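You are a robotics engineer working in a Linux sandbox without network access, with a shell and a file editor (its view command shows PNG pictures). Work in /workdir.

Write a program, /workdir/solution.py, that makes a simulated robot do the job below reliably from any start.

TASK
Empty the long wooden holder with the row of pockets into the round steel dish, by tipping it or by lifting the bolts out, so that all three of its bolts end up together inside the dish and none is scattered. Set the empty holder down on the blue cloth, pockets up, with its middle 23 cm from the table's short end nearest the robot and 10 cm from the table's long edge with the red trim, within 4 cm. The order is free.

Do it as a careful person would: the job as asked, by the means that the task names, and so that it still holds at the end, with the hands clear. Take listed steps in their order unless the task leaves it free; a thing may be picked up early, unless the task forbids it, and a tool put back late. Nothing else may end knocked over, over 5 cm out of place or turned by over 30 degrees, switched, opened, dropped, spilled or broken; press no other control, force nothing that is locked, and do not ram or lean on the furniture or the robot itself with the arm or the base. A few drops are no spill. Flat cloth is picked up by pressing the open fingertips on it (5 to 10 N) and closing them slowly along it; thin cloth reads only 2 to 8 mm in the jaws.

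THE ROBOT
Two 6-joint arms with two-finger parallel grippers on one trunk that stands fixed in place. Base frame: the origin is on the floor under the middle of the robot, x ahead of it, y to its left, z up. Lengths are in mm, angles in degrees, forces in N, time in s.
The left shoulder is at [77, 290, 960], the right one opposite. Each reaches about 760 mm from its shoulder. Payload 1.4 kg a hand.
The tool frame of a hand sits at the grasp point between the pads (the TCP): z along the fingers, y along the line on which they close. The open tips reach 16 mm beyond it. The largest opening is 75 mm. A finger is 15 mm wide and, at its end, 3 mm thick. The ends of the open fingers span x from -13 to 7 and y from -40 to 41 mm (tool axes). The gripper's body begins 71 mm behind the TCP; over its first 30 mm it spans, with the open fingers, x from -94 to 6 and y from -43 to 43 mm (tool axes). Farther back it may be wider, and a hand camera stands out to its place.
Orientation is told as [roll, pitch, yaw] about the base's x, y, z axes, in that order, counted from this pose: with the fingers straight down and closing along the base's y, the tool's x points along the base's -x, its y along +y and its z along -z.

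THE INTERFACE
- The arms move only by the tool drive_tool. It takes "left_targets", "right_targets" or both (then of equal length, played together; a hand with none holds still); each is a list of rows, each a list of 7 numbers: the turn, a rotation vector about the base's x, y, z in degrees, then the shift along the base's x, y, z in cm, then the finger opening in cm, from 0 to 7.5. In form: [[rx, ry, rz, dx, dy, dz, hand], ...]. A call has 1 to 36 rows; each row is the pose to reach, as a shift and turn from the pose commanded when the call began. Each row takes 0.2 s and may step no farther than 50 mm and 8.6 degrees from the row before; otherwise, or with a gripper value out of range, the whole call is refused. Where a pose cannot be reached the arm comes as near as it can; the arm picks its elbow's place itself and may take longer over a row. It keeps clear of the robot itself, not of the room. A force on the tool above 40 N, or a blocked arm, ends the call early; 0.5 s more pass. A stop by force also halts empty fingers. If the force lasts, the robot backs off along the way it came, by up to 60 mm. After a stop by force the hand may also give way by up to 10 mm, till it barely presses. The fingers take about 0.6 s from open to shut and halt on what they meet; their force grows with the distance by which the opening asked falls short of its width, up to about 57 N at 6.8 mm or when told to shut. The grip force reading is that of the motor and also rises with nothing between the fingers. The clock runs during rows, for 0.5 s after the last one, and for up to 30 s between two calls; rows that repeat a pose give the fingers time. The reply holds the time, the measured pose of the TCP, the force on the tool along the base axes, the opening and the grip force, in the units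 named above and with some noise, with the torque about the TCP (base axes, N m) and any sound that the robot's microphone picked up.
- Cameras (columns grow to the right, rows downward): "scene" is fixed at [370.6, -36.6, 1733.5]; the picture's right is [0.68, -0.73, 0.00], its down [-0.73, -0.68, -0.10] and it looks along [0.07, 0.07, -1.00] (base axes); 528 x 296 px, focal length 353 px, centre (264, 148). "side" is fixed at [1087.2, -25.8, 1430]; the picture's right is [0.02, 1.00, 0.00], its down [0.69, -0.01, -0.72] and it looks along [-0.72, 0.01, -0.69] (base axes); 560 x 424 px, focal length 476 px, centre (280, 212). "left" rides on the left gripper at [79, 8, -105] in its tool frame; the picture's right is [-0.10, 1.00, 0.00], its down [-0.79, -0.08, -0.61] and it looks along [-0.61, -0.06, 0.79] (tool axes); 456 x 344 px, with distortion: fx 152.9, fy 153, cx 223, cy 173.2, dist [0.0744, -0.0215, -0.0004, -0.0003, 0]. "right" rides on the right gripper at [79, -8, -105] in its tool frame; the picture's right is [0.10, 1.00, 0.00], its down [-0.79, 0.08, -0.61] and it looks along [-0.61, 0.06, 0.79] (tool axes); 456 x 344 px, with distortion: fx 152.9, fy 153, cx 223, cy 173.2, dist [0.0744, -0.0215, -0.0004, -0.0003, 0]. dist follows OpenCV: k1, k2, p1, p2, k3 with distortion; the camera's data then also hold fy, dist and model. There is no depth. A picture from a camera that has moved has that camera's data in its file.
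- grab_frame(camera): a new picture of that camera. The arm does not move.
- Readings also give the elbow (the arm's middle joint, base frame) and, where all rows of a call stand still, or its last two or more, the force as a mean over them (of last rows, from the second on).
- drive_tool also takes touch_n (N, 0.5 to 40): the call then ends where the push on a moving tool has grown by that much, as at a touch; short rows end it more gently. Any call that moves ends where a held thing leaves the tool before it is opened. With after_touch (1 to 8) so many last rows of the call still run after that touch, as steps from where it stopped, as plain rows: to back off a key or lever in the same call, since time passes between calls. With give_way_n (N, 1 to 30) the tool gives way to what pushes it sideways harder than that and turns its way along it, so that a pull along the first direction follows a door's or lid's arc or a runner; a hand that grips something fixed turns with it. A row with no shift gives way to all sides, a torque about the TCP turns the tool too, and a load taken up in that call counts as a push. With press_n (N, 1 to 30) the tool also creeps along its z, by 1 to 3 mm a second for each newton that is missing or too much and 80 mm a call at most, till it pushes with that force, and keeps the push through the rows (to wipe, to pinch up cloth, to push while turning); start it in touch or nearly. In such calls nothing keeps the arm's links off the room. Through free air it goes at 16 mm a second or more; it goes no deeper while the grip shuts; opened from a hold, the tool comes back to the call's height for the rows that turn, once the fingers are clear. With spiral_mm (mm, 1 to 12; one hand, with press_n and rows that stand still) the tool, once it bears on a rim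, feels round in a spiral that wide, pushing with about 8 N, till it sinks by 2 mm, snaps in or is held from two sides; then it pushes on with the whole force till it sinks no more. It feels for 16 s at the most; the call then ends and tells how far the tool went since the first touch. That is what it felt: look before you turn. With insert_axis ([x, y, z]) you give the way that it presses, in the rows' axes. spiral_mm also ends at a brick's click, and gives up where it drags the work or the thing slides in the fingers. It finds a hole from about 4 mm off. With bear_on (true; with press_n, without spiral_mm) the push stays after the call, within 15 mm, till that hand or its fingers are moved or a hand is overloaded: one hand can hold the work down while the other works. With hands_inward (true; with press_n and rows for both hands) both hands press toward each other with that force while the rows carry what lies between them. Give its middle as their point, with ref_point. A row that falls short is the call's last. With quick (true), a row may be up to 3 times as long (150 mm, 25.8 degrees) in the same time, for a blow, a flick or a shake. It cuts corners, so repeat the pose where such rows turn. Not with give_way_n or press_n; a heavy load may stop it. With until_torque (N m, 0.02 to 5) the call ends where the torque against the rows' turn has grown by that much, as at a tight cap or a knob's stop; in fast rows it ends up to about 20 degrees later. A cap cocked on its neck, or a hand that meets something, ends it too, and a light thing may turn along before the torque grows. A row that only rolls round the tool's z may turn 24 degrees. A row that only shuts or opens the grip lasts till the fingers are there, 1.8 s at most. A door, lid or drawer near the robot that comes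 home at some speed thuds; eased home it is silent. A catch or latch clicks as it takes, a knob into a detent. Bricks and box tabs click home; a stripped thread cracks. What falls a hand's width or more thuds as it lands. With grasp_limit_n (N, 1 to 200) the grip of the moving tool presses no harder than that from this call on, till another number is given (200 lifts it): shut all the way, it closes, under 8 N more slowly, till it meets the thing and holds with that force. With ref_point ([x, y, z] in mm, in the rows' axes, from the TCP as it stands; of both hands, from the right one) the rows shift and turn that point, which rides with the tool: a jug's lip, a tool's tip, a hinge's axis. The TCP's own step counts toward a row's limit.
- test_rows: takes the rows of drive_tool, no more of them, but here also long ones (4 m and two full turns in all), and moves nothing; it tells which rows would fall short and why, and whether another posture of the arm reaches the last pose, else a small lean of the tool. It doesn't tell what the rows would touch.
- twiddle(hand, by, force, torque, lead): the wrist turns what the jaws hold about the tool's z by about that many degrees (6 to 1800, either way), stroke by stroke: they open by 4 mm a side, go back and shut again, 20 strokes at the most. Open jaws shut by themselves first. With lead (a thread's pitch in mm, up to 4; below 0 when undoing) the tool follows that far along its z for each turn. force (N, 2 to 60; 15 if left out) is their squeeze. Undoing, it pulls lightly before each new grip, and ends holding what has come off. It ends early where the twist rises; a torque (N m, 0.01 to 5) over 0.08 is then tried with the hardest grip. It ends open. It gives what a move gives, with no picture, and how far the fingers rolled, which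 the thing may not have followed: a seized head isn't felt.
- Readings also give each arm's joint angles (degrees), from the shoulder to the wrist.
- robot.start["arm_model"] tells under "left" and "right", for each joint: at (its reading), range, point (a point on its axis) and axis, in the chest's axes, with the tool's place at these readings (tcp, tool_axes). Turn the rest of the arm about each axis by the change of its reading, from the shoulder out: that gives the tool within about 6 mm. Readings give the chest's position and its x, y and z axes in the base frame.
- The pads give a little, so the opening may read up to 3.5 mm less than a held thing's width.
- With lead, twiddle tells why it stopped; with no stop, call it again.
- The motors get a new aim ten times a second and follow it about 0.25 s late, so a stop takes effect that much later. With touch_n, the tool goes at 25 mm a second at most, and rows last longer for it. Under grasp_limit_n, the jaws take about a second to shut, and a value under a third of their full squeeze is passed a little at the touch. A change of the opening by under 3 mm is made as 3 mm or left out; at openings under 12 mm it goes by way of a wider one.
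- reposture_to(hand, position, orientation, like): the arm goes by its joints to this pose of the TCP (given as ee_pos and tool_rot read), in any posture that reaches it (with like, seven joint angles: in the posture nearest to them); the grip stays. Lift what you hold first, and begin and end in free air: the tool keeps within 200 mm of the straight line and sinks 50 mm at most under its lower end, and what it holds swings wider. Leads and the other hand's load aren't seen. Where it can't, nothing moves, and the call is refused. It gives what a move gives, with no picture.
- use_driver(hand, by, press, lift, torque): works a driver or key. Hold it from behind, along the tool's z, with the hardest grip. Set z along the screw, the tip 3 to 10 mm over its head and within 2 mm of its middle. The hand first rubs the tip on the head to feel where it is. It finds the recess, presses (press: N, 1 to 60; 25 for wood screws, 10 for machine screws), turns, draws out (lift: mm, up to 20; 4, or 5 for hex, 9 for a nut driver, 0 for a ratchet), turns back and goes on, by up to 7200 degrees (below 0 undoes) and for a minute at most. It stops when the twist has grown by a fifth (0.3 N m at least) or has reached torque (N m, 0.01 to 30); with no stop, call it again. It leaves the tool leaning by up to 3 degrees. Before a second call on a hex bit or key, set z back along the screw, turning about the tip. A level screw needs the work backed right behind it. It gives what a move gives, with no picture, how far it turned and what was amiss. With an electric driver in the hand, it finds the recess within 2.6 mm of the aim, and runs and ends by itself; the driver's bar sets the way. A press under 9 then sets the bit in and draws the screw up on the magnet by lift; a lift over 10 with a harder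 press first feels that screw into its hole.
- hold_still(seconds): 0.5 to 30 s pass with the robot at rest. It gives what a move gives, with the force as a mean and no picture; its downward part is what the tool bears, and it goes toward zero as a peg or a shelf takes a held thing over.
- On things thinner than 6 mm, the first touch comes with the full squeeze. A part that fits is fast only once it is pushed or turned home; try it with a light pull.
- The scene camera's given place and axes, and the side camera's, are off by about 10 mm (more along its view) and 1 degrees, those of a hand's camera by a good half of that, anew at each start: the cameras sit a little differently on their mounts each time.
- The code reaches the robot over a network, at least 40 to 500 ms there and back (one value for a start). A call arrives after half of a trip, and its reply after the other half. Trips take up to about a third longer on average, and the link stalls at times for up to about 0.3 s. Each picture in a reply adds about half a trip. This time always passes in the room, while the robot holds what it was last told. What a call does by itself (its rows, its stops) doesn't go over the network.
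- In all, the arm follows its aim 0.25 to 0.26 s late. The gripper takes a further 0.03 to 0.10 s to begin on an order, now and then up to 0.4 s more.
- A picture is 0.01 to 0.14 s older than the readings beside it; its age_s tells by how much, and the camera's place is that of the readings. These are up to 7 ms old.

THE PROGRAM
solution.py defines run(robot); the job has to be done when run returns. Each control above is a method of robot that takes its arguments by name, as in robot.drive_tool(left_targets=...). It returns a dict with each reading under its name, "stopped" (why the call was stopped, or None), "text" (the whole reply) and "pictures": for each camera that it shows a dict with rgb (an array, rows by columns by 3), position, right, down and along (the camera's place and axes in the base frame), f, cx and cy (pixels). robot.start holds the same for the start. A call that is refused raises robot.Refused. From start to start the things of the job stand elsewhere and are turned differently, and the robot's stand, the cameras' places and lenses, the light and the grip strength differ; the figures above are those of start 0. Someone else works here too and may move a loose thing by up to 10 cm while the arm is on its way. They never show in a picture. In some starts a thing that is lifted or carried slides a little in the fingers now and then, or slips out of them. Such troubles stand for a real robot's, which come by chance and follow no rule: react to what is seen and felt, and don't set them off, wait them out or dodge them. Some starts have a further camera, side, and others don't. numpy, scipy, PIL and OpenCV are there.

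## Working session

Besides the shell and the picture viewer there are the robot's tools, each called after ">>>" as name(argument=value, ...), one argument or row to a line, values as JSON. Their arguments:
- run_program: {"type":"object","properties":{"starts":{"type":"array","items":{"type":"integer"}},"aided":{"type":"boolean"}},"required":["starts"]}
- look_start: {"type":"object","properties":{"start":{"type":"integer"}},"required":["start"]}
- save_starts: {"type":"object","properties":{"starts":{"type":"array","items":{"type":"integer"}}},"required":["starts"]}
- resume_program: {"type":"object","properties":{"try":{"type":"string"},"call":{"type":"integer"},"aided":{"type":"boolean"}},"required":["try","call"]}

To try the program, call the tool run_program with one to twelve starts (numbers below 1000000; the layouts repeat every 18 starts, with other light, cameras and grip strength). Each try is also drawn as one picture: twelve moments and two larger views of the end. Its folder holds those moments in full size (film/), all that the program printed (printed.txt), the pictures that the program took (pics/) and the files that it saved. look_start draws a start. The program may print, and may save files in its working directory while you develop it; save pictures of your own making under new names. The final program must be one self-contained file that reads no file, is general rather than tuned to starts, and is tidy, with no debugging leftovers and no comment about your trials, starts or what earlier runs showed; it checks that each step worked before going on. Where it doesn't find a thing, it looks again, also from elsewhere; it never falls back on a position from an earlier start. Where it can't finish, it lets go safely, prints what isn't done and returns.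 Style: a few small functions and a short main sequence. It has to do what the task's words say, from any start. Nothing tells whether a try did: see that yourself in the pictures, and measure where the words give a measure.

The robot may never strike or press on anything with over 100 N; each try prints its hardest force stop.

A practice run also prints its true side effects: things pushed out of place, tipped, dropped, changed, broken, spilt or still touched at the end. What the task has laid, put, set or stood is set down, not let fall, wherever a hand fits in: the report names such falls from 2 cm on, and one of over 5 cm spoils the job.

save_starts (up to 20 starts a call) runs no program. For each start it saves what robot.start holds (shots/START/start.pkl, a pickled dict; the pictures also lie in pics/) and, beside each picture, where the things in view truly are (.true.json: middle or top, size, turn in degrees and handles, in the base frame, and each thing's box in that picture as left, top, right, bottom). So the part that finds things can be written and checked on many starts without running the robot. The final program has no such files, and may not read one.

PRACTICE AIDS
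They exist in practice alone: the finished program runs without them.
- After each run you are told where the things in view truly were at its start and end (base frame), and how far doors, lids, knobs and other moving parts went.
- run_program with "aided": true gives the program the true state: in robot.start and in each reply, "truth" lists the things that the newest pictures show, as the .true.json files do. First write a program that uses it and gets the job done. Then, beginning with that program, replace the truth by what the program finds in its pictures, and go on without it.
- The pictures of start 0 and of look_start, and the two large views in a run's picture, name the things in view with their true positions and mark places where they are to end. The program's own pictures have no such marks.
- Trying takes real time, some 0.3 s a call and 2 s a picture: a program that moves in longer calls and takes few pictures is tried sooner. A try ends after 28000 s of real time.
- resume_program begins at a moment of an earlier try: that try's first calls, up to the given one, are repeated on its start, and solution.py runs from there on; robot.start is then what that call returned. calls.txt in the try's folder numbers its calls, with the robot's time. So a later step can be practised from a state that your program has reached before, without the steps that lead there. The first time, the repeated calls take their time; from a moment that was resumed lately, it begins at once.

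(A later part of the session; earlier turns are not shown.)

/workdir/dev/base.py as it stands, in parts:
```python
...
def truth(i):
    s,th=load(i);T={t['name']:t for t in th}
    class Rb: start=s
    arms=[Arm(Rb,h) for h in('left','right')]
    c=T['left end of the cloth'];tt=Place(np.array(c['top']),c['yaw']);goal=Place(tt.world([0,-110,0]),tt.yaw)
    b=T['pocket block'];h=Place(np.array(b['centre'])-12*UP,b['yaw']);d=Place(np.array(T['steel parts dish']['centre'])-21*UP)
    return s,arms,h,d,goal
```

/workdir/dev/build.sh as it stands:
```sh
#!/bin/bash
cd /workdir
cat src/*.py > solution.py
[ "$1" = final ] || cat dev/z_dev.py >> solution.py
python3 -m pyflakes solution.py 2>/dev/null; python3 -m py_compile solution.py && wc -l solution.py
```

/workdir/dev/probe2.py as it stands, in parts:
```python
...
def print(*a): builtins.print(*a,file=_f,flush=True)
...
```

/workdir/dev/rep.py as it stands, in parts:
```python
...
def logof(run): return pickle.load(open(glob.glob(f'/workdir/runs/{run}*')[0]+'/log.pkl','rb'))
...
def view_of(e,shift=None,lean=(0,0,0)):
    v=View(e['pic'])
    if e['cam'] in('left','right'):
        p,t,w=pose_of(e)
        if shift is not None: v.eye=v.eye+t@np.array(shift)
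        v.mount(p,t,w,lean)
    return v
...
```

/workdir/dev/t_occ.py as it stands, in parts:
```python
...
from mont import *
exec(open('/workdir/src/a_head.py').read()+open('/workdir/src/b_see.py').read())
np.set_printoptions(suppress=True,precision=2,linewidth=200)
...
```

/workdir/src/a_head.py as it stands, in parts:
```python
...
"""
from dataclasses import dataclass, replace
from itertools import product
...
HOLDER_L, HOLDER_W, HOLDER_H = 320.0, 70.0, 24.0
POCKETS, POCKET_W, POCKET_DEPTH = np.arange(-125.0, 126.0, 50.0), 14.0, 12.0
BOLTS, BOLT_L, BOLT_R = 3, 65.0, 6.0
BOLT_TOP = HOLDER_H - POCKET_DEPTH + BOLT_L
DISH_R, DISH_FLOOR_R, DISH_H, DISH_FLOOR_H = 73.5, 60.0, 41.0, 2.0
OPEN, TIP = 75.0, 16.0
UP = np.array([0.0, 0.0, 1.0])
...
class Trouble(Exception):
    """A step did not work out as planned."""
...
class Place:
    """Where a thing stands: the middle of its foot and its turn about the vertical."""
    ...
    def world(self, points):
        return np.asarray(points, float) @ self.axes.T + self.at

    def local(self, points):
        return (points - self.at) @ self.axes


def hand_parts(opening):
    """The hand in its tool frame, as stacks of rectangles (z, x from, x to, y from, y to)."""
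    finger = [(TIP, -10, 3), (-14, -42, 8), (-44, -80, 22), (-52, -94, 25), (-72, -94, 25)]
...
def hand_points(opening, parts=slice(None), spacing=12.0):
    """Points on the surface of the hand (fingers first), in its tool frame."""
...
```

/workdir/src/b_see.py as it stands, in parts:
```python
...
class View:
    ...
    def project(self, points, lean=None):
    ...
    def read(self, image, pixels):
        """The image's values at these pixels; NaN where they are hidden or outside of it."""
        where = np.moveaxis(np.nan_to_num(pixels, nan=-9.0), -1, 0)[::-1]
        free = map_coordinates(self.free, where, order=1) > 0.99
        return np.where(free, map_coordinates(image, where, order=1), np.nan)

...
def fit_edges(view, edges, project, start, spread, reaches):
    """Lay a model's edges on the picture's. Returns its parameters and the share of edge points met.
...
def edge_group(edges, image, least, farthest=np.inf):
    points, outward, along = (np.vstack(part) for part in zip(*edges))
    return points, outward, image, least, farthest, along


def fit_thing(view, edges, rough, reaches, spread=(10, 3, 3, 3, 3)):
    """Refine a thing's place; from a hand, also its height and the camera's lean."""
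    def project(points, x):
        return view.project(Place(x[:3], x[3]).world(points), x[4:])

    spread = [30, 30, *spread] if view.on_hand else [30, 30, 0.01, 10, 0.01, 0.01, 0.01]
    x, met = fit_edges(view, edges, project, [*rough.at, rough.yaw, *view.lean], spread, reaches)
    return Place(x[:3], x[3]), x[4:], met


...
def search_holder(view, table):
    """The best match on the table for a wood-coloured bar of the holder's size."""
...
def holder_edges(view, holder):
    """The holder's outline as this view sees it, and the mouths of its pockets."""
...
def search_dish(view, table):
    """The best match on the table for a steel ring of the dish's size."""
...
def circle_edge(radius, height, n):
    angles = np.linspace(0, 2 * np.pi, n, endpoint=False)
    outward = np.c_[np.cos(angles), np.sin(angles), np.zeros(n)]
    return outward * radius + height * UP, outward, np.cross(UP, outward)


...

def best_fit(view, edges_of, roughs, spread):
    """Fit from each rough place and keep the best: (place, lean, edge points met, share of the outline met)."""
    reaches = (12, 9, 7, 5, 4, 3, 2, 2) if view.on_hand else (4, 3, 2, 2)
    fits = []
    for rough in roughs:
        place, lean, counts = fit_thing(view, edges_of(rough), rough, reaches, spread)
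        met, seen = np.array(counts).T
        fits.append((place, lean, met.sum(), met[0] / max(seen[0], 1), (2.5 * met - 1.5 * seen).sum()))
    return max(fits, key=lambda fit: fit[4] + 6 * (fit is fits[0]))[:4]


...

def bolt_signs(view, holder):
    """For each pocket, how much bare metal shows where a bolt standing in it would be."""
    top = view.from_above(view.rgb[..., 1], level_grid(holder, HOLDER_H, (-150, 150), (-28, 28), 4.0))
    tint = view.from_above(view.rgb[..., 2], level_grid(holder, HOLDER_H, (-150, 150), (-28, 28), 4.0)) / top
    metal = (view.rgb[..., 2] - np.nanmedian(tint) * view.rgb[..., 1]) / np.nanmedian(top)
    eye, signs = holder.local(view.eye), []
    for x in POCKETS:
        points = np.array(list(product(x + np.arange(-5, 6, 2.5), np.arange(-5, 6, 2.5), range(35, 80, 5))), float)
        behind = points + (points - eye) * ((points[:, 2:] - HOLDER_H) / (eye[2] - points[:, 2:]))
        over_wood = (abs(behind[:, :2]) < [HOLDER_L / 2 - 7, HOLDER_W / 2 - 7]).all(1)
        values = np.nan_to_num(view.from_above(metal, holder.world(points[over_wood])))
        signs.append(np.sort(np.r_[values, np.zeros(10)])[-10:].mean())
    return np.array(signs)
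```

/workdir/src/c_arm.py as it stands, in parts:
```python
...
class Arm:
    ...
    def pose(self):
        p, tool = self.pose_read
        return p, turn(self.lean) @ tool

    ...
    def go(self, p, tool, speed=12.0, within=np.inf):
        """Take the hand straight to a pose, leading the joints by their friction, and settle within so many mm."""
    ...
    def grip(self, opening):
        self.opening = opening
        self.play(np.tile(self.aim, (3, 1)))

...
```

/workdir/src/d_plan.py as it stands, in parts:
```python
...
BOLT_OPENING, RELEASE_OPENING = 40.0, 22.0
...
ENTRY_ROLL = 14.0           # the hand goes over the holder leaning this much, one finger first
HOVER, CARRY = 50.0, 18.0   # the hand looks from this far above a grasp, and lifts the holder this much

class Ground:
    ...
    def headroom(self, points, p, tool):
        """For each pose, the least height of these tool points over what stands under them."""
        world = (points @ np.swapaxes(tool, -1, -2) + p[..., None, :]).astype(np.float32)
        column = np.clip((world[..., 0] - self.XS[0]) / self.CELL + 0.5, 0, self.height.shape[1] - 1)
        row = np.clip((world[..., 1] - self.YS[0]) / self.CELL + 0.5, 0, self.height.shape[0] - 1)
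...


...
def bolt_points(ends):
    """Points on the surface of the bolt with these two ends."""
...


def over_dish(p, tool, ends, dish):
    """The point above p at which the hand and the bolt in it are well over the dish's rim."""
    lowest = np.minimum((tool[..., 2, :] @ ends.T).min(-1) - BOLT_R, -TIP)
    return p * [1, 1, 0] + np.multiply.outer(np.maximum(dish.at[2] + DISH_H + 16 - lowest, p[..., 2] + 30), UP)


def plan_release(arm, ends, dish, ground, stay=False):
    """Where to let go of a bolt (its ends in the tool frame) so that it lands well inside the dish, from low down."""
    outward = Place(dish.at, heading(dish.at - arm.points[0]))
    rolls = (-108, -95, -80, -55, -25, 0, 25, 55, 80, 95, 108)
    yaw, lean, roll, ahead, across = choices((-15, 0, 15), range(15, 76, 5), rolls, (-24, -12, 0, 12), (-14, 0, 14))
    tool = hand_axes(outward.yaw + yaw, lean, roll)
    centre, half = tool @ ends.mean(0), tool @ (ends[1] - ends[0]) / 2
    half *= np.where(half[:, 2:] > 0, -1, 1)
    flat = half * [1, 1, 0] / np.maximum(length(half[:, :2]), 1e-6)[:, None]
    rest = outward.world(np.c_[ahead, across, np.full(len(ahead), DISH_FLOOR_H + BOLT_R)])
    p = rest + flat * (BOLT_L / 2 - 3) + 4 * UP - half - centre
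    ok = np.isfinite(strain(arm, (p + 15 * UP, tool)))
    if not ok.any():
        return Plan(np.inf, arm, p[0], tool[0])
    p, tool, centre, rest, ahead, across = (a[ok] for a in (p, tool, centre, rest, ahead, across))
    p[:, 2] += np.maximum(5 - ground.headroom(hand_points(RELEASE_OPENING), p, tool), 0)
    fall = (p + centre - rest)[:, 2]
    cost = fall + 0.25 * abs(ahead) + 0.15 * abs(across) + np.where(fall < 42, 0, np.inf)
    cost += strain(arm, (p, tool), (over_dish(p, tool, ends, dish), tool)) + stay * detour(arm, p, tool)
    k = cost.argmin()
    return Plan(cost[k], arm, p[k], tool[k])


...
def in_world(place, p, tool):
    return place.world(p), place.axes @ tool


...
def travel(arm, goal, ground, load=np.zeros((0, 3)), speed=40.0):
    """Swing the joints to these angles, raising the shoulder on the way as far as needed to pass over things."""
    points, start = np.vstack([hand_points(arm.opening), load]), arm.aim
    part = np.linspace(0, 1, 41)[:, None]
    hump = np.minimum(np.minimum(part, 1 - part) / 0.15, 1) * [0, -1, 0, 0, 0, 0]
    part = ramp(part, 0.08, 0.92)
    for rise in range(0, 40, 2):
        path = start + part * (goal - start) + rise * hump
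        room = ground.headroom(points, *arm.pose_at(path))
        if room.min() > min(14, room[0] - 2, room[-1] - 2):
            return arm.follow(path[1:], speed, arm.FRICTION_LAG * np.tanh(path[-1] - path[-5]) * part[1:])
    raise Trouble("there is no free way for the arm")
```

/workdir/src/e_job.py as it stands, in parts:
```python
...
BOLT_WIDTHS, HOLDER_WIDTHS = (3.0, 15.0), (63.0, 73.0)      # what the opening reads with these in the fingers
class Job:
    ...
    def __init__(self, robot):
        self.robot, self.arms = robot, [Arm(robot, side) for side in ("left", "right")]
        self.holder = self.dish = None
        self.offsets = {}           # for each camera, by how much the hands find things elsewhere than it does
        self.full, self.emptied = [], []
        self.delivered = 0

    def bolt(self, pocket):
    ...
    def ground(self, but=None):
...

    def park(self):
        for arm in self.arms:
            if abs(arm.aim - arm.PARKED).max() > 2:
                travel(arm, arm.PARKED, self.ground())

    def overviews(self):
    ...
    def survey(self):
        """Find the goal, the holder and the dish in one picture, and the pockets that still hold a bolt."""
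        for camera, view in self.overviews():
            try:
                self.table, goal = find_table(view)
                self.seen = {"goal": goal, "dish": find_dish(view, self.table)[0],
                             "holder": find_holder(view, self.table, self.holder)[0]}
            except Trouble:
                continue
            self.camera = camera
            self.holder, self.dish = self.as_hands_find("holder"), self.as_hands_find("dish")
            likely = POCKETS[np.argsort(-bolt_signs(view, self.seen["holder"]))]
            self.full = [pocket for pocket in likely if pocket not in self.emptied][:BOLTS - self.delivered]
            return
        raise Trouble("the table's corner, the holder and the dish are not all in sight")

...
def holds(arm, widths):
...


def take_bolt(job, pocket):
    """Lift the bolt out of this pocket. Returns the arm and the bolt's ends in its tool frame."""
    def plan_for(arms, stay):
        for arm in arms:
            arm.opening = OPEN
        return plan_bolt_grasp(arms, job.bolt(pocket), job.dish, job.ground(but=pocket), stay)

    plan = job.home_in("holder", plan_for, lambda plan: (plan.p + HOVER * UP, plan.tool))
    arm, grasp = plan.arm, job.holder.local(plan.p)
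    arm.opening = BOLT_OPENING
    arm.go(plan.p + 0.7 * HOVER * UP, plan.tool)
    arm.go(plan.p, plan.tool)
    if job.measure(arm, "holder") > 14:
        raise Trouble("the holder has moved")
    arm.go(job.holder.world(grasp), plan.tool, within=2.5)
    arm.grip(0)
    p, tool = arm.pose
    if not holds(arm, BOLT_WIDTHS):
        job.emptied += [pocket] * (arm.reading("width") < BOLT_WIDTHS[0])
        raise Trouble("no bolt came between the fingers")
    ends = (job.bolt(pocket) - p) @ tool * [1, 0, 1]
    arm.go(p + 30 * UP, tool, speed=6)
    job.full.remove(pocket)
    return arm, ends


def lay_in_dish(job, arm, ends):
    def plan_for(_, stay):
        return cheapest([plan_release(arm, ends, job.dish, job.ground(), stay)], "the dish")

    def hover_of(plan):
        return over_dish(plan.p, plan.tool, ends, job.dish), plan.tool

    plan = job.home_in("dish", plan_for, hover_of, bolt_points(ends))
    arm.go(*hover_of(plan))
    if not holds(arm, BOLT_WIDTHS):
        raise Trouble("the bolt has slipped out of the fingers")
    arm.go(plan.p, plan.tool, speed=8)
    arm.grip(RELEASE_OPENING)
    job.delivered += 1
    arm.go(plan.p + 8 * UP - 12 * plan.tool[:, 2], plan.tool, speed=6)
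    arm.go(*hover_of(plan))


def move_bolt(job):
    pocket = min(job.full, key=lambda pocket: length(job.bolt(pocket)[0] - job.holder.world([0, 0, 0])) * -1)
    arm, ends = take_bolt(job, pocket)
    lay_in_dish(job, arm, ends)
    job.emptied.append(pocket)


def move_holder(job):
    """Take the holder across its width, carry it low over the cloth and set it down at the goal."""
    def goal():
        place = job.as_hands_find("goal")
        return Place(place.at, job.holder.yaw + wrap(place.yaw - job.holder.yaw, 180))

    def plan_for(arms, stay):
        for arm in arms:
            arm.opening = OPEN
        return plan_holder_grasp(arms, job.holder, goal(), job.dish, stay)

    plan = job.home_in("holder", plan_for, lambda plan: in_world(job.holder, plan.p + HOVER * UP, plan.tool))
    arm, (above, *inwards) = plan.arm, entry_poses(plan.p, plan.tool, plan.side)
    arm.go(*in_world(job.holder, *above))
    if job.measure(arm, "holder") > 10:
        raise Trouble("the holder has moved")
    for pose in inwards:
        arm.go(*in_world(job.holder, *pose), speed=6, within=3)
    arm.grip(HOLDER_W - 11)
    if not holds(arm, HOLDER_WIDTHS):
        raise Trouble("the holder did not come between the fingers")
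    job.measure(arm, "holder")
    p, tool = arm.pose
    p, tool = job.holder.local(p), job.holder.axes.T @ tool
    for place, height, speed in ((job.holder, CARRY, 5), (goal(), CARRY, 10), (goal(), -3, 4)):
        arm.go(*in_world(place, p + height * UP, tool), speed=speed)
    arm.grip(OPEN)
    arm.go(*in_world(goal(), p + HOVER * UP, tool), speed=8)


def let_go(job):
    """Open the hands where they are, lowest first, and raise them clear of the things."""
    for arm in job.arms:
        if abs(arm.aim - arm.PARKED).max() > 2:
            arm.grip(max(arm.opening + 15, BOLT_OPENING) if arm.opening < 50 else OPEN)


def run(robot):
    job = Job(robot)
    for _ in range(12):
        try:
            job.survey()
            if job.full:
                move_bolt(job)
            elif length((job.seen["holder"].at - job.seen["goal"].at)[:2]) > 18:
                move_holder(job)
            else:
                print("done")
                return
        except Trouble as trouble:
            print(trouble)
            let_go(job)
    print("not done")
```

View /workdir/dev/z.png

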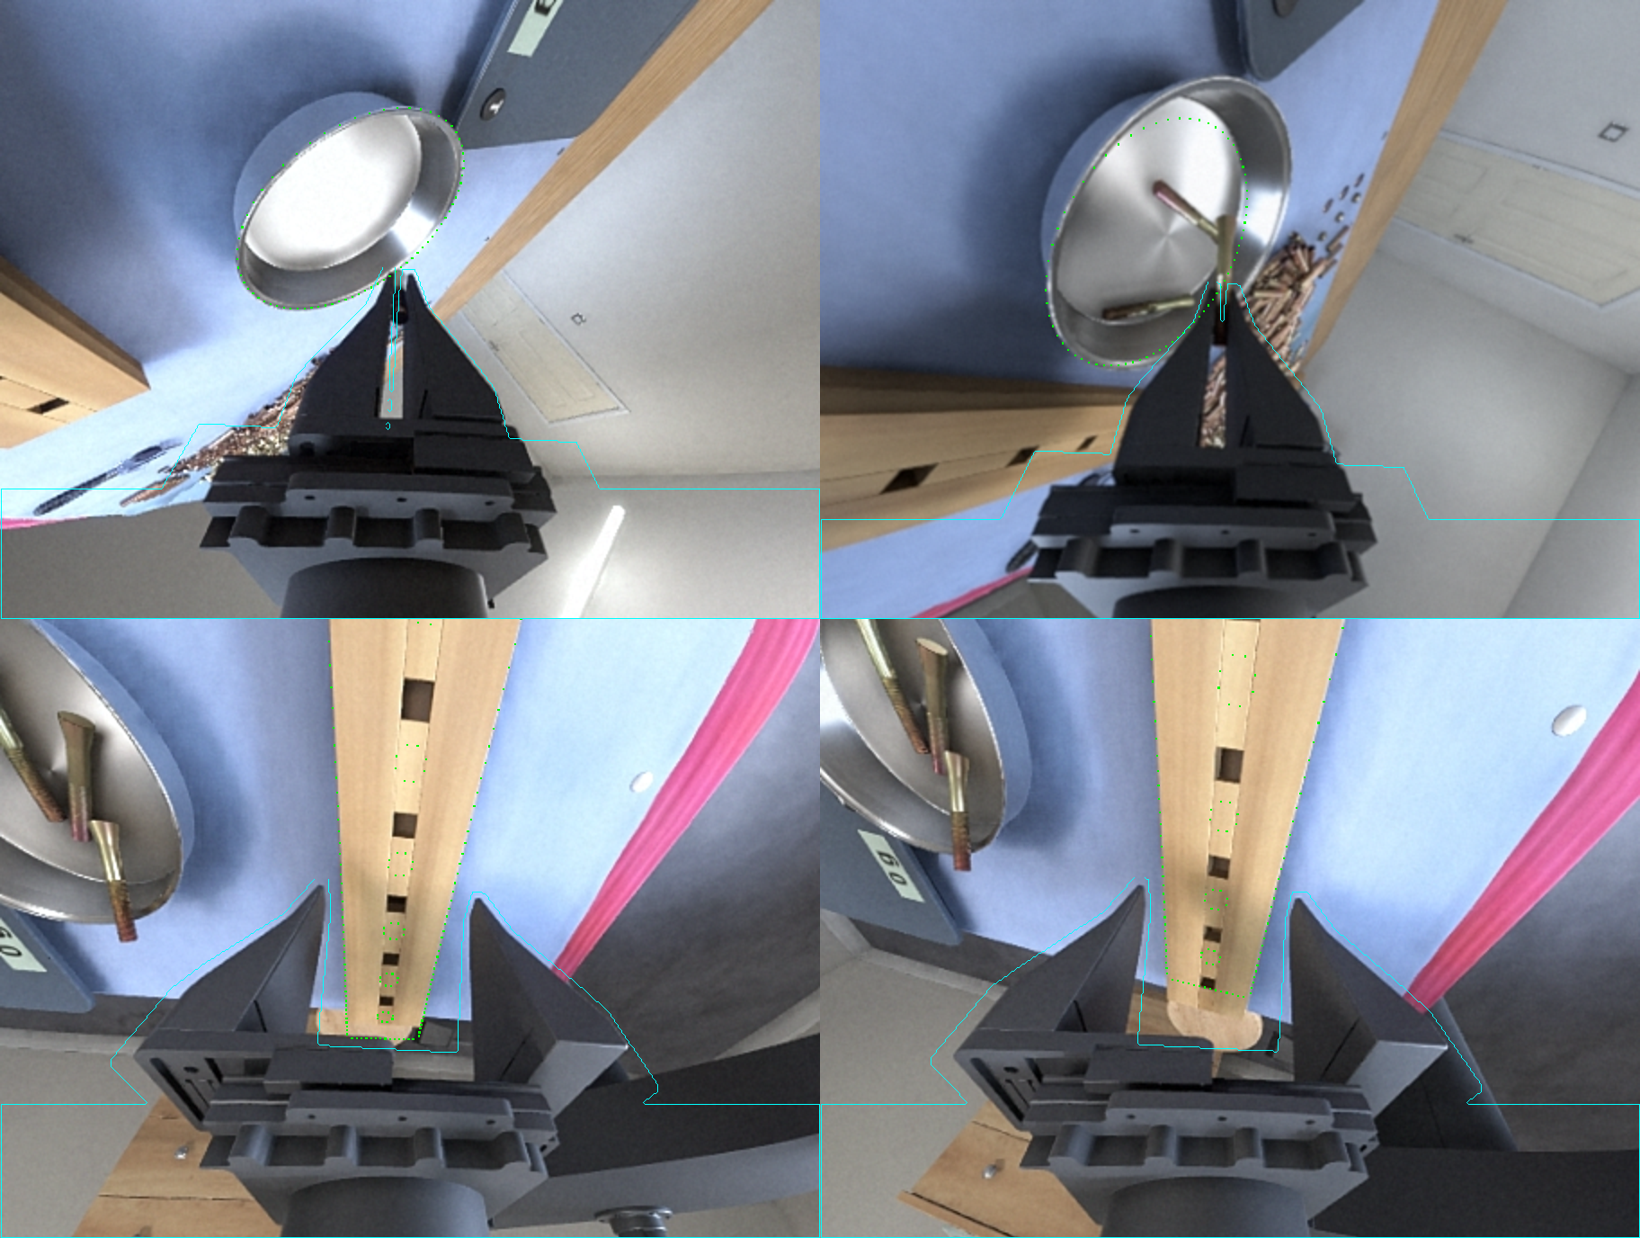

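```bash
cd /workdir; python3 - <<'E'
p='src/a_head.py';s=open(p).read()
s=s.replace("73.5, 60.0, 41.0, 2.0","73.5, 60.0, 41.0, 13.0").replace("import dataclass, replace","import dataclass")
s=s.replace('''    def local(self, points):
        return (points - self.at) @ self.axes
''','''    def local(self, points):
        return (points - self.at) @ self.axes

    def shifted(self, by):
        return Place(self.world(by), self.yaw)
''')
open(p,'w').write(s)
p='src/b_see.py';s=open(p).read()
a=s.index('def best_fit');b=s.index('def bolt_signs')
s=s[:a]+'''def on_pockets(view, holder, lean):
    """The holder slid along its length, by half a pitch at most, to where its pockets show darkest."""
    mouths = np.array([(x + dx, y, HOLDER_H) for x, dx, y in product(POCKETS, (-5, 0, 5), (-5, 0, 5))])
    slides = np.outer(np.arange(-25, 26), [1, 0, 0])
    light = view.read(view.light, view.project(holder.world(slides[:, None] + mouths), lean))
    dark = np.nan_to_num(np.nanmedian(light) - light).sum(1) if np.isfinite(light).any() else -abs(slides[:, 0])
    return holder.shifted(slides[dark.argmax()])


def best_fit(fits, least, share, what):
    """Of these fits the one that meets most edges, the first one on a near tie: (place, lean)."""
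    def merit(fit):
        met, seen = np.array(fit[2]).T
        good = met.sum() > least and met[0] > share * seen[0]
        return (2.5 * met - 1.5 * seen).sum() + 6 * (fit is fits[0]) if good else -np.inf

    if not any(np.isfinite(merit(fit)) for fit in fits):
        raise Trouble(f"{what} is not in sight")
    return max(fits, key=merit)[:2]


def find_holder(view, table, known=None):
    """The holder's place and the view's lean. A known place only adds more guesses to try."""
    score, found = search_holder(view, table)
    roughs, fits = [known] if known and view.on_hand else [], []
    if score > (0.4 if view.on_hand else 0.75):
        found.yaw -= 180 * round((found.yaw - known.yaw) / 180) if known else 0
        roughs.append(found)
    for rough in roughs:
        if not view.on_hand:
            fits.append(fit_thing(view, holder_edges(view, rough), rough, (4, 3, 2, 2)))
            continue
        place, lean, _ = fit_thing(view, holder_edges(view, rough), rough, (12, 9, 7, 5))
        place = on_pockets(view, place, lean)
        pitches = round(place.local(rough.at)[0] / POCKET_PITCH) + np.array([0, -1, 1])
        for guess in (place.shifted([k * POCKET_PITCH, 0, 0]) for k in pitches):
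            fits.append(fit_thing(view, holder_edges(view, guess), guess, (4, 3, 2, 2), lean=lean))
    return best_fit(fits, 35, 0.7, "the holder")


def find_dish(view, table, known=None):
    """The dish's place and the view's lean. A known place only adds more guesses to try."""
    if not view.on_hand:
        score, found = search_dish(view, table)
        if score < 0.7:
            raise Trouble("the dish is not in sight")
        return found, view.lean
    roughs = []
    for rise in np.outer((0, 8, 16, -8), UP):
        roughs += ([known.shifted(rise)] if known else []) + [search_dish(view, table.shifted(rise))[1]]
    rim = [edge_group([circle_edge(DISH_R, DISH_H, 72)], view.warm, 0.04)]
    fits = [fit_thing(view, rim, rough, (12, 9, 7, 5, 4, 3, 2, 2), (6, 0.01, 2, 2, 0.01)) for rough in roughs]
    return best_fit(fits, 25, 0.65, "the dish")


'''+s[b:]
s=s.replace('''def fit_thing(view, edges, rough, reaches, spread=(10, 3, 3, 3, 3)):''','''def fit_thing(view, edges, rough, reaches, spread=(8, 2, 3, 3, 3), lean=None):''')
s=s.replace('''    x, met = fit_edges(view, edges, project, [*rough.at, rough.yaw, *view.lean], spread, reaches)''','''    start = [*rough.at, rough.yaw, *(view.lean if lean is None else lean)]
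    x, met = fit_edges(view, edges, project, start, spread, reaches)''')
open(p,'w').write(s)
p='src/a_head.py';s=open(p).read()
s=s.replace("POCKETS, POCKET_W, POCKET_DEPTH = np.arange(-125.0, 126.0, 50.0), 14.0, 12.0","POCKET_PITCH, POCKET_W, POCKET_DEPTH = 50.0, 14.0, 12.0\nPOCKETS = POCKET_PITCH * (np.arange(6) - 2.5)")
open(p,'w').write(s)
p='src/d_plan.py';s=open(p).read()
s=s.replace("DISH_H + 16 - lowest","DISH_H + 26 - lowest").replace("HOVER, CARRY = 50.0, 18.0","HOVER, CARRY = 50.0, 26.0").replace("min(14, room[0] - 2","min(22, room[0] - 2")
s=s.replace("np.where(fall < 42, 0, np.inf)","np.where(fall < 38, 0, np.inf)").replace("np.maximum(5 - ground.headroom(hand_points(RELEASE_OPENING)","np.maximum(8 - ground.headroom(hand_points(RELEASE_OPENING)")
open(p,'w').write(s)

p='src/e_job.py';s=open(p).read()
s=s.replace('''        self.delivered = 0
''','''        self.delivered, self.held = 0, None     # held: the arm that has a bolt, and its ends in the tool frame
''')
s=s.replace('''                travel(arm, arm.PARKED, self.ground())
''','''                travel(arm, arm.PARKED, self.ground(), bolt_points(self.held[1]) if self.held else np.zeros((0, 3)))
''')
s=s.replace("[:BOLTS - self.delivered]","[:BOLTS - self.delivered - bool(self.held)]")
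s=s.replace('''    arm.go(p + 30 * UP, tool, speed=6)
    job.full.remove(pocket)
    return arm, ends


def lay_in_dish(job, arm, ends):
''','''    job.held = arm, ends
    arm.go(p + 32 * UP, tool, speed=6)
    job.full.remove(pocket)


def lay_in_dish(job):
    arm, ends = job.held

''')
s=s.replace('''    job.delivered += 1
''','''    job.delivered, job.held = job.delivered + 1, None
''')
s=s.replace('''    arm, ends = take_bolt(job, pocket)
    lay_in_dish(job, arm, ends)
''','''    take_bolt(job, pocket)
    lay_in_dish(job)
''')
s=s.replace('''    for place, height, speed in ((job.holder, CARRY, 5), (goal(), CARRY, 10), (goal(), -3, 4)):
        arm.go(*in_world(place, p + height * UP, tool), speed=speed)
''','''    arm.go(*in_world(job.holder, p + CARRY * UP, tool), speed=5)
    arm.go(*in_world(goal(), p + CARRY * UP, tool), speed=10)
    trailing = (p - goal().local(arm.pose[0])) * [1, 1, 0]
    arm.go(*in_world(goal(), p + trailing - 3 * UP, tool), speed=4)
''')
s=s.replace('''    for arm in job.arms:
        if abs(arm.aim - arm.PARKED).max() > 2:
            arm.grip(''','''    if job.held and not holds(job.held[0], BOLT_WIDTHS):
        job.held = None
    for arm in job.arms:
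        if abs(arm.aim - arm.PARKED).max() > 2 and not job.held:
            arm.grip(''')
s=s.replace('''            if job.full:
                move_bolt(job)''','''            if job.held:
                lay_in_dish(job)
            elif job.full:
                move_bolt(job)''').replace("range(12)","range(9)")
open(p,'w').write(s)
E
dev/build.sh
python3 - <<'E'
exec(open('/workdir/dev/rep.py').read())
L={e['n']:e for e in logof('008_start0')};L3={e['n']:e for e in logof('008_start3')}
s,arms,h,d,goal=truth(0);tab=goal.shifted([160,180,0])
for e,sh,dd in ((L[15],(-5.3,1.7,.5),d),(L3[58-1],(1.4,-.8,4.4),truth(3)[3])):
    v=view_of(e,sh,(.3,-.8,1.7))
    for off in ((0,0,0),(10,-10,0),(80,0,0),(0,80,0)):
        t0=time.time()
        try:pl,lean=find_dish(v,tab,dd.shifted(off));print(pl.at-dd.at,lean,time.time()-t0)
        except Trouble as x:print(x)
for n in (132,136):
    v=view_of(L[n],(-5.3,1.7,.5),(.3,-.8,2.3));k=Place(np.array([494.4,-48.3,759.7]),-42.)
    for off in ((0,0,0),(20,-10,0),(-20,10,0),(80,0,0),(-50,0,0),(0,80,0)):
        t0=time.time()
        try:pl,lean=find_holder(v,tab,k.shifted(off));print(off,h.local(pl.at),lean,time.time()-t0)
        except Trouble as x:print(x)
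E
```

```text
1021 solution.py
[ 6.  -2.1 -7.2] [ 0.6 -2.8  1.7] 0.26282191276550293
[ 6.  -2.1 -7.2] [ 0.6 -2.8  1.7] 0.2023627758026123
[ 6.1 -2.2 -7.4] [ 0.6 -2.7  1.7] 0.2042384147644043
[ 6.1 -2.2 -7.4] [ 0.6 -2.7  1.7] 0.20280075073242188
[-3.8  4.7 16.2] [-2.2  1.5  1.7] 0.2152562141418457
[-3.8  4.7 16.2] [-2.2  1.5  1.7] 0.21472716331481934
[-3.8  4.7 16.2] [-2.2  1.5  1.7] 0.2169051170349121
[-3.8  4.7 16.2] [-2.2  1.5  1.7] 0.22459864616394043
(0, 0, 0) [ 4.9 -5.  -0.6] [ 0.1 -2.1  2.2] 0.5486102104187012
(20, -10, 0) [ 4.9 -5.7 -0.5] [-0.4 -1.6  2.2] 0.5365054607391357
(-20, 10, 0) [ 4.9 -4.7 -0.7] [ 0.4 -2.3  2.2] 0.5318441390991211
(80, 0, 0) [ 4.9 -4.9 -0.6] [ 0.2 -2.2  1.5] 0.5434622764587402
(-50, 0, 0) [ 4.9 -4.7 -0.7] [ 0.4 -2.4  2.2] 0.5398485660552979
(0, 80, 0) [ 4.9 -4.9 -0.6] [ 0.2 -2.2  1.5] 0.5411868095397949
(0, 0, 0) [ 4.5 -3.7 -6.1] [-0.1 -1.8  2.2] 0.5492136478424072
(20, -10, 0) [ 4.6 -3.7 -6.1] [-0.1 -1.8  2.2] 0.5444386005401611
(-20, 10, 0) [ 4.7 -4.8 -6.8] [-1.1 -1.   2.2] 0.5384929180145264
(80, 0, 0) [ 4.8 -4.7 -6.5] [-0.7 -1.3  1.5] 0.5411460399627686
(-50, 0, 0) [ 4.8 -4.7 -6.5] [-0.7 -1.3  1.5] 0.5407407283782959
(0, 80, 0) [ 4.8 -4.7 -6.5] [-0.7 -1.3  1.5] 0.5515735149383545
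```

>>> run_program(
  starts=[0,1,2,5,6,9,11,13],
  aided=true,
)

```text
start 0: the program ran to its end; ended at 190 s after 82 calls; force stops 0; side effects: none; picture: runs/009_start0/film.png
truly, at the start (base frame, mm): cone bolt middle [400.0, 47.0, 804.0], turned -44.0 degrees; steel parts dish middle [635.0, 72.0, 781.0], turned -45.0 degrees; cone bolt middle [436.0, 12.0, 804.0], turned -24.0 degrees; sleeved bolt middle [473.0, -22.0, 804.0], turned -4.0 degrees; pocket block middle [491.0, -39.0, 772.0], turned -44.0 degrees; left end of the cloth top [552.0, -56.0, 760.0], turned -45.0 degrees; digital scale tare button middle [655.0, 185.0, 779.0], slid to -0.0 (shut 0.0, open 2.0)
truly, at the end (base frame, mm): cone bolt middle [629.0, 72.0, 779.0], turned 59.0 degrees; steel parts dish middle [635.0, 72.0, 781.0], turned -45.0 degrees; cone bolt middle [656.0, 114.0, 779.0], turned 52.0 degrees; sleeved bolt middle [628.0, 102.0, 779.0], turned -96.0 degrees; pocket block middle [488.0, -123.0, 772.0], turned -45.0 degrees; left end of the cloth top [552.0, -56.0, 760.0], turned -45.0 degrees
truly, parts that move: digital scale tare button slides from 0 (shut) to 2 (open) mm: -0 at the start, -0 to -0 on the way, -0 at the end; black-headed key turns from 0 (shut) to 50 (open) degrees: 0 at the start, 0 to 0 on the way, 0 at the end; steel key turns from 0 (shut) to 50 (open) degrees: -0 at the start, -0 to -0 on the way, -0 at the end
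done

start 1: the program ran to its end; ended at 235 s after 106 calls; force stops 0; side effects: dish was pushed out of place; picture: runs/009_start1/film.png
truly, at the start (base frame, mm): cone bolt middle [399.0, 74.0, 804.0], turned -54.0 degrees; steel parts dish middle [625.0, 82.0, 781.0], turned -45.0 degrees; cone bolt middle [428.0, 34.0, 804.0], turned -34.0 degrees; sleeved bolt middle [458.0, -6.0, 804.0], turned -14.0 degrees; pocket block middle [472.0, -27.0, 772.0], turned -54.0 degrees; left end of the cloth top [552.0, -56.0, 760.0], turned -45.0 degrees; digital scale tare button middle [646.0, 195.0, 779.0], slid to -0.0 (shut 0.0, open 2.0); digital scale middle [667.0, 294.0, 769.0], turned -45.0 degrees
truly, at the end (base frame, mm): cone bolt middle [803.0, 190.0, 779.0], turned 145.0 degrees; steel parts dish middle [754.0, 194.0, 785.0], turned -57.0 degrees; cone bolt middle [731.0, 159.0, 782.0], turned 42.0 degrees; sleeved bolt middle [734.0, 170.0, 782.0], turned 50.0 degrees; pocket block middle [477.0, -145.0, 772.0], turned -46.0 degrees; left end of the cloth top [552.0, -56.0, 760.0], turned -45.0 degrees
truly, parts that move: digital scale tare button slides from 0 (shut) to 2 (open) mm: -0 at the start, -0 to -0 on the way, -0 at the end; black-headed key turns from 0 (shut) to 50 (open) degrees: 0 at the start, 0 to 0 on the way, 0 at the end; steel key turns from 0 (shut) to 50 (open) degrees: -0 at the start, -0 to -0 on the way, -0 at the end
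the dish is not in sight
the dish is not in sight
the dish is not in sight
the dish is not in sight
done

start 2: the program ran to its end; ended at 174 s after 76 calls; force stops 0; side effects: none; picture: runs/009_start2/film.png
truly, at the start (base frame, mm): cone bolt middle [468.0, 51.0, 804.0], turned -92.0 degrees; steel parts dish middle [600.0, -108.0, 781.0], turned -90.0 degrees; cone bolt middle [466.0, 1.0, 804.0], turned -72.0 degrees; sleeved bolt middle [464.0, -49.0, 804.0], turned -52.0 degrees; pocket block middle [463.0, -74.0, 772.0], turned -92.0 degrees; left end of the cloth top [450.0, 70.0, 760.0], turned -90.0 degrees; key bunch middle [337.0, -278.0, 767.0], turned -90.0 degrees; black-headed key middle [391.0, -276.0, 763.0], turned to 0.0 degrees (shut 0.0, open 50.0); steel key middle [373.0, -296.0, 766.0], turned to -0.0 degrees (shut 0.0, open 50.0); flat washer middle [367.0, -421.0, 761.0], turned 153.0 degrees; expansion sleeve middle [455.0, -406.0, 766.0], turned 127.0 degrees; flat washer middle [386.0, -436.0, 761.0], turned 74.0 degrees; expansion sleeve middle [499.0, -387.0, 766.0], turned 165.0 degrees; flat washer middle [429.0, -429.0, 764.0], turned -26.0 degrees; flat washer middle [417.0, -442.0, 769.0], turned -158.0 degrees; flat washer middle [395.0, -447.0, 766.0], turned 46.0 degrees
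truly, at the end (base frame, mm): cone bolt middle [589.0, -103.0, 779.0], turned 47.0 degrees; steel parts dish middle [600.0, -108.0, 781.0], turned -90.0 degrees; cone bolt middle [593.0, -95.0, 785.0], turned -78.0 degrees; sleeved bolt middle [599.0, -110.0, 786.0], turned -95.0 degrees; pocket block middle [349.0, 79.0, 772.0], turned -92.0 degrees; left end of the cloth top [450.0, 70.0, 760.0], turned -90.0 degrees; expansion sleeve middle [318.0, -485.0, 766.0], turned -87.0 degrees; expansion sleeve middle [327.0, -507.0, 766.0], turned 91.0 degrees; expansion sleeve middle [328.0, -520.0, 766.0], turned 89.0 degrees; expansion sleeve middle [331.0, -535.0, 766.0], turned 89.0 degrees; expansion sleeve middle [328.0, -550.0, 766.0], turned 90.0 degrees; expansion sleeve middle [335.0, -566.0, 766.0], turned -87.0 degrees; flat washer middle [371.0, -486.0, 767.0], turned 174.0 degrees; flat washer middle [367.0, -477.0, 764.0], turned 120.0 degrees; flat washer middle [387.0, -485.0, 772.0], turned 125.0 degrees; flat washer middle [373.0, -503.0, 763.0], turned 36.0 degrees
truly, parts that move: black-headed key turns from 0 (shut) to 50 (open) degrees: 0 at the start, 0 to 0 on the way, 0 at the end; steel key turns from 0 (shut) to 50 (open) degrees: -0 at the start, -0 to -0 on the way, -0 at the end; digital scale tare button slides from 0 (shut) to 2 (open) mm: -0 at the start, -0 to -0 on the way, -0 at the end
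done

start 5: the program ran to its end; ended at 232 s after 95 calls; force stops 0; side effects: none; picture: runs/009_start5/film.png
truly, at the start (base frame, mm): cone bolt middle [523.0, 71.0, 804.0], turned -45.0 degrees; steel parts dish middle [703.0, 75.0, 781.0], turned -45.0 degrees; cone bolt middle [558.0, 36.0, 804.0], turned -25.0 degrees; sleeved bolt middle [593.0, 1.0, 804.0], turned -5.0 degrees; pocket block middle [611.0, -17.0, 772.0], turned -45.0 degrees; left end of the cloth top [622.0, -57.0, 760.0], turned -45.0 degrees
truly, at the end (base frame, mm): cone bolt middle [691.0, 74.0, 779.0], turned 46.0 degrees; steel parts dish middle [703.0, 75.0, 781.0], turned -45.0 degrees; cone bolt middle [706.0, 73.0, 785.0], turned -84.0 degrees; sleeved bolt middle [694.0, 91.0, 784.0], turned 124.0 degrees; pocket block middle [549.0, -134.0, 772.0], turned -46.0 degrees; left end of the cloth top [622.0, -57.0, 760.0], turned -45.0 degrees
truly, parts that move: digital scale tare button slides from 0 (shut) to 2 (open) mm: -0 at the start, -0 to -0 on the way, -0 at the end; black-headed key turns from 0 (shut) to 50 (open) degrees: 0 at the start, 0 to 0 on the way, 0 at the end; steel key turns from 0 (shut) to 50 (open) degrees: -0 at the start, -0 to -0 on the way, -0 at the end
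out of reach
done

start 6: the program ran to its end; ended at 195 s after 78 calls; force stops 0; side effects: none; picture: runs/009_start6/film.png
truly, at the start (base frame, mm): cone bolt middle [456.0, 86.0, 804.0], turned -44.0 degrees; steel parts dish middle [739.0, 25.0, 781.0], turned 163.0 degrees; cone bolt middle [492.0, 51.0, 804.0], turned -24.0 degrees; sleeved bolt middle [527.0, 16.0, 804.0], turned -4.0 degrees; pocket block middle [545.0, -2.0, 772.0], turned -44.0 degrees; left end of the cloth top [552.0, -56.0, 760.0], turned -45.0 degrees; digital scale tare button middle [653.0, 188.0, 779.0], slid to -0.0 (shut 0.0, open 2.0)
truly, at the end (base frame, mm): cone bolt middle [751.0, 45.0, 779.0], turned 36.0 degrees; steel parts dish middle [739.0, 25.0, 781.0], turned 163.0 degrees; cone bolt middle [732.0, 28.0, 779.0], turned -131.0 degrees; sleeved bolt middle [691.0, 22.0, 779.0], turned 125.0 degrees; pocket block middle [481.0, -131.0, 772.0], turned -46.0 degrees; left end of the cloth top [552.0, -56.0, 760.0], turned -45.0 degrees
truly, parts that move: digital scale tare button slides from 0 (shut) to 2 (open) mm: -0 at the start, -0 to -0 on the way, -0 at the end; black-headed key turns from 0 (shut) to 50 (open) degrees: 0 at the start, 0 to 0 on the way, 0 at the end; steel key turns from 0 (shut) to 50 (open) degrees: -0 at the start, -0 to -0 on the way, -0 at the end
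done

start 9: the program ran to its end; ended at 170 s after 79 calls; force stops 0; side effects: none; picture: runs/009_start9/film.png
truly, at the start (base frame, mm): cone bolt middle [494.0, 83.0, 804.0], turned -75.0 degrees; steel parts dish middle [701.0, -100.0, 781.0], turned -90.0 degrees; cone bolt middle [507.0, 34.0, 804.0], turned -55.0 degrees; sleeved bolt middle [520.0, -14.0, 804.0], turned -35.0 degrees; pocket block middle [527.0, -38.0, 772.0], turned -75.0 degrees; left end of the cloth top [500.0, -80.0, 760.0], turned -90.0 degrees; key bunch middle [387.0, -428.0, 767.0], turned -90.0 degrees; black-headed key middle [441.0, -426.0, 763.0], turned to 0.0 degrees (shut 0.0, open 50.0); steel key middle [423.0, -446.0, 766.0], turned to -0.0 degrees (shut 0.0, open 50.0)
truly, at the end (base frame, mm): cone bolt middle [731.0, -118.0, 779.0], turned 157.0 degrees; steel parts dish middle [701.0, -100.0, 781.0], turned -90.0 degrees; cone bolt middle [705.0, -104.0, 779.0], turned 163.0 degrees; sleeved bolt middle [692.0, -103.0, 784.0], turned 132.0 degrees; pocket block middle [404.0, -87.0, 772.0], turned -91.0 degrees; left end of the cloth top [500.0, -80.0, 760.0], turned -90.0 degrees; key bunch middle [387.0, -428.0, 767.0], turned -90.0 degrees; steel key middle [423.0, -446.0, 766.0], turned to -0.0 degrees (shut 0.0, open 50.0); expansion sleeve middle [368.0, -635.0, 766.0], turned -87.0 degrees; flat washer middle [417.0, -571.0, 761.0], turned 153.0 degrees; black-headed key middle [441.0, -426.0, 763.0], turned to 0.0 degrees (shut 0.0, open 50.0); expansion sleeve middle [376.0, -657.0, 766.0], turned 91.0 degrees; flat washer middle [436.0, -586.0, 761.0], turned 74.0 degrees; flat washer middle [445.0, -597.0, 766.0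], turned 46.0 degrees; expansion sleeve middle [378.0, -670.0, 766.0], turned 89.0 degrees; flat washer middle [451.0, -615.0, 771.0], turned 149.0 degrees
truly, parts that move: black-headed key turns from 0 (shut) to 50 (open) degrees: 0 at the start, 0 to 0 on the way, 0 at the end; steel key turns from 0 (shut) to 50 (open) degrees: -0 at the start, -0 to -0 on the way, -0 at the end; digital scale tare button slides from 0 (shut) to 2 (open) mm: -0 at the start, -0 to -0 on the way, -0 at the end
done

start 11: the program ran to its end; ended at 169 s after 73 calls; force stops 0; side effects: none; picture: runs/009_start11/film.png
truly, at the start (base frame, mm): cone bolt middle [485.0, 102.0, 804.0], turned -63.0 degrees; steel parts dish middle [672.0, 106.0, 781.0], turned -45.0 degrees; cone bolt middle [508.0, 57.0, 804.0], turned -43.0 degrees; sleeved bolt middle [530.0, 13.0, 804.0], turned -23.0 degrees; pocket block middle [542.0, -10.0, 772.0], turned -63.0 degrees; left end of the cloth top [516.0, -21.0, 760.0], turned -45.0 degrees
truly, at the end (base frame, mm): cone bolt middle [663.0, 120.0, 779.0], turned -117.0 degrees; steel parts dish middle [672.0, 106.0, 781.0], turned -45.0 degrees; cone bolt middle [645.0, 67.0, 779.0], turned 55.0 degrees; sleeved bolt middle [667.0, 105.0, 784.0], turned -44.0 degrees; pocket block middle [449.0, -91.0, 772.0], turned -45.0 degrees; left end of the cloth top [516.0, -21.0, 760.0], turned -45.0 degrees
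truly, parts that move: digital scale tare button slides from 0 (shut) to 2 (open) mm: -0 at the start, -0 to -0 on the way, -0 at the end; black-headed key turns from 0 (shut) to 50 (open) degrees: 0 at the start, 0 to 0 on the way, 0 at the end; steel key turns from 0 (shut) to 50 (open) degrees: -0 at the start, -0 to -0 on the way, -0 at the end
done

start 13: the program ran to its end; ended at 149 s after 62 calls; force stops 0; side effects: none; picture: runs/009_start13/film.png
truly, at the start (base frame, mm): cone bolt middle [544.0, -21.0, 804.0], turned -45.0 degrees; steel parts dish middle [724.0, -17.0, 781.0], turned -45.0 degrees; cone bolt middle [579.0, -56.0, 804.0], turned -25.0 degrees; sleeved bolt middle [614.0, -91.0, 804.0], turned -5.0 degrees; pocket block middle [632.0, -109.0, 772.0], turned -45.0 degrees; left end of the cloth top [516.0, -21.0, 760.0], turned -45.0 degrees
truly, at the end (base frame, mm): cone bolt middle [725.0, 29.0, 779.0], turned -31.0 degrees; steel parts dish middle [724.0, -17.0, 781.0], turned -45.0 degrees; cone bolt middle [579.0, -56.0, 804.0], turned -25.0 degrees; sleeved bolt middle [614.0, -91.0, 804.0], turned -5.0 degrees; pocket block middle [632.0, -109.0, 772.0], turned -45.0 degrees; left end of the cloth top [516.0, -21.0, 760.0], turned -45.0 degrees; digital scale tare button middle [745.0, 95.0, 779.0], slid to -0.0 (shut 0.0, open 2.0); black-headed key middle [719.0, -307.0, 763.0], turned to 0.0 degrees (shut 0.0, open 50.0); expansion sleeve middle [859.0, -124.0, 766.0], turned 63.0 degrees; expansion sleeve middle [870.0, -102.0, 777.0], turned -20.0 degrees; expansion sleeve middle [882.0, -71.0, 779.0], turned 93.0 degrees; expansion sleeve middle [884.0, -106.0, 788.0], turned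 61.0 degrees; expansion sleeve middle [879.0, -79.0, 766.0], turned -65.0 degrees; expansion sleeve middle [883.0, -121.0, 788.0], turned -114.0 degrees; steel key middle [721.0, -335.0, 766.0], turned to -0.0 degrees (shut 0.0, open 50.0); expansion sleeve middle [886.0, -43.0, 766.0], turned 129.0 degrees
truly, parts that move: digital scale tare button slides from 0 (shut) to 2 (open) mm: -0 at the start, -0 to -0 on the way, -0 at the end; black-headed key turns from 0 (shut) to 50 (open) degrees: 0 at the start, 0 to 0 on the way, 0 at the end; steel key turns from 0 (shut) to 50 (open) degrees: -0 at the start, -0 to -0 on the way, -0 at the end
the holder is not in sight
the holder is not in sight
the holder is not in sight
the holder is not in sight
the holder is not in sight
the holder is not in sight
the holder is not in sight
the holder is not in sight
not done
```

```bash
cd /workdir; grep -n -B7 -A3 'find_dish TROUBLE' runs/009_start1/log.txt | cut -c1-175 | head -60; grep survey runs/009_start1/log.txt | cut -c1-150
```

```text
49-  67.9 go to [424.6  20.4 823.3] miss [-1.6 -0.3 -1.4] [0.1 0.4 0.1] (0.0s)
50-  69.5    #32 l n=3 [422.6  20.2 822.3] w 6.6 50.2 F [-0.9  0.1  0.2] 
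51-  72.0    #33 l n=9 [421.7  21.  853.5] w 6.6 50.0 F [-0.3  1.2 -1.3] 
52-  72.0 go to [422.6  20.2 854.3] miss [-0.9  0.8 -0.8] [0.1 0.2 0.1] (0.0s)
53-  76.4    #34 l n=17 [601.9  78.7 842.7] w 6.6 50.4 F [-0.2 -2.3  1. ] 
54-  76.4 measure dish moved 73.5 at [693.2 105.8 779. ] 0.0 lean [ 3.2  3.7 -1.3] shift [ 5.9 -2.5 -2.1] err [ 3.2 -4.2 17. ] (0.2s)
55-  78.7    #36 l n=5 [668.5 104.  872. ] w 6.6 50.2 F [-7.7 -0.2  0.3] 
56:  78.7 find_dish TROUBLE the dish is not in sight
57-  78.7 measure TROUBLE the dish is not in sight
58-  83.8    #38 l n=20 [251.  490.1 995.7] w 6.6 49.4 F [3.  2.  1.9] 
59-  83.8 bolt_signs [ 3.2  3.  18.6  4.   5.   6.2] (0.0s)
60-  83.8 survey scene holder [447.2 -21.4] -54.0 dish [739.5 204.1] goal [ 452.9 -126.7] -45.9 full [-25] (0.6s)
61-  89.6    #40 l n=21 [750.1 207.3 855.1] w 6.6 49.4 F [-9.2  0.8 -0.2] 
62:  89.6 find_dish TROUBLE the dish is not in sight
63-  89.6 measure TROUBLE the dish is not in sight
64-  94.9    #42 l n=21 [251.6 490.4 997. ] w 6.6 49.3 F [3.8 2.1 2. ] 
65-  94.9 bolt_signs [ 2.7  3.  18.7  3.6  3.1  5.7] (0.0s)
66-  94.9 survey scene holder [447.  -21.2] -54.0 dish [735.8 201.9] goal [ 452.8 -126.7] -45.8 full [-25] (0.6s)
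67- 100.8    #44 l n=21 [748.8 202.9 855.3] w 6.6 50.3 F [-7.5  1.2  1. ] 
68: 100.8 find_dish TROUBLE the dish is not in sight
69- 100.8 measure TROUBLE the dish is not in sight
70- 106.0    #46 l n=21 [250.5 489.1 996.8] w 6.6 50.7 F [1.3 0.8 0.2] 
71- 106.0 bolt_signs [ 2.3  3.6 18.4  3.2  3.6  5.7] (0.0s)
72- 106.0 survey scene holder [447.1 -21.3] -54.0 dish [739.9 203.8] goal [ 453.  -126.7] -45.9 full [-25] (0.6s)
73- 111.8    #48 l n=21 [753.2 205.6 857.9] w 6.6 50.5 F [-9.3  0.9  0.6] 
74: 111.8 find_dish TROUBLE the dish is not in sight
75- 111.8 measure TROUBLE the dish is not in sight
76- 117.2    #50 l n=21 [252.3 489.5 995.6] w 6.6 50.0 F [2.8 2.6 2.4] 
77- 117.2 bolt_signs [ 3.1  3.4 17.8  3.4  3.9  5.2] (0.0s)
   6.7 survey scene holder [448.5 -23.3] -54.0 dish [602.   87.2] goal [ 452.9 -126.9] -45.9 full [-125, -25, -75] (0.7s)
  51.3 survey scene holder [447.8 -22.2] -54.0 dish [602.3  87.2] goal [ 453.  -126.7] -45.9 full [-75, -25] (0.6s)
  83.8 survey scene holder [447.2 -21.4] -54.0 dish [739.5 204.1] goal [ 452.9 -126.7] -45.9 full [-25] (0.6s)
  94.9 survey scene holder [447.  -21.2] -54.0 dish [735.8 201.9] goal [ 452.8 -126.7] -45.8 full [-25] (0.6s)
 106.0 survey scene holder [447.1 -21.3] -54.0 dish [739.9 203.8] goal [ 453.  -126.7] -45.9 full [-25] (0.6s)
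 117.2 survey scene holder [447.  -21.1] -54.0 dish [737. 201.] goal [ 453.  -126.7] -45.9 full [-25] (0.6s)
 141.5 survey scene holder [447.1 -21.4] -54.0 dish [731.  201.3] goal [ 452.9 -126.8] -45.9 full [-25] (0.6s)
 188.0 survey scene holder [447.3 -21.6] -54.1 dish [730.9 201.3] goal [ 452.9 -126.8] -45.9 full [] (0.6s)
 234.7 survey scene holder [ 453.4 -143.1] -46.4 dish [731.7 200.1] goal [ 452.2 -126.3] -45.7 full [] (0.6s)
```

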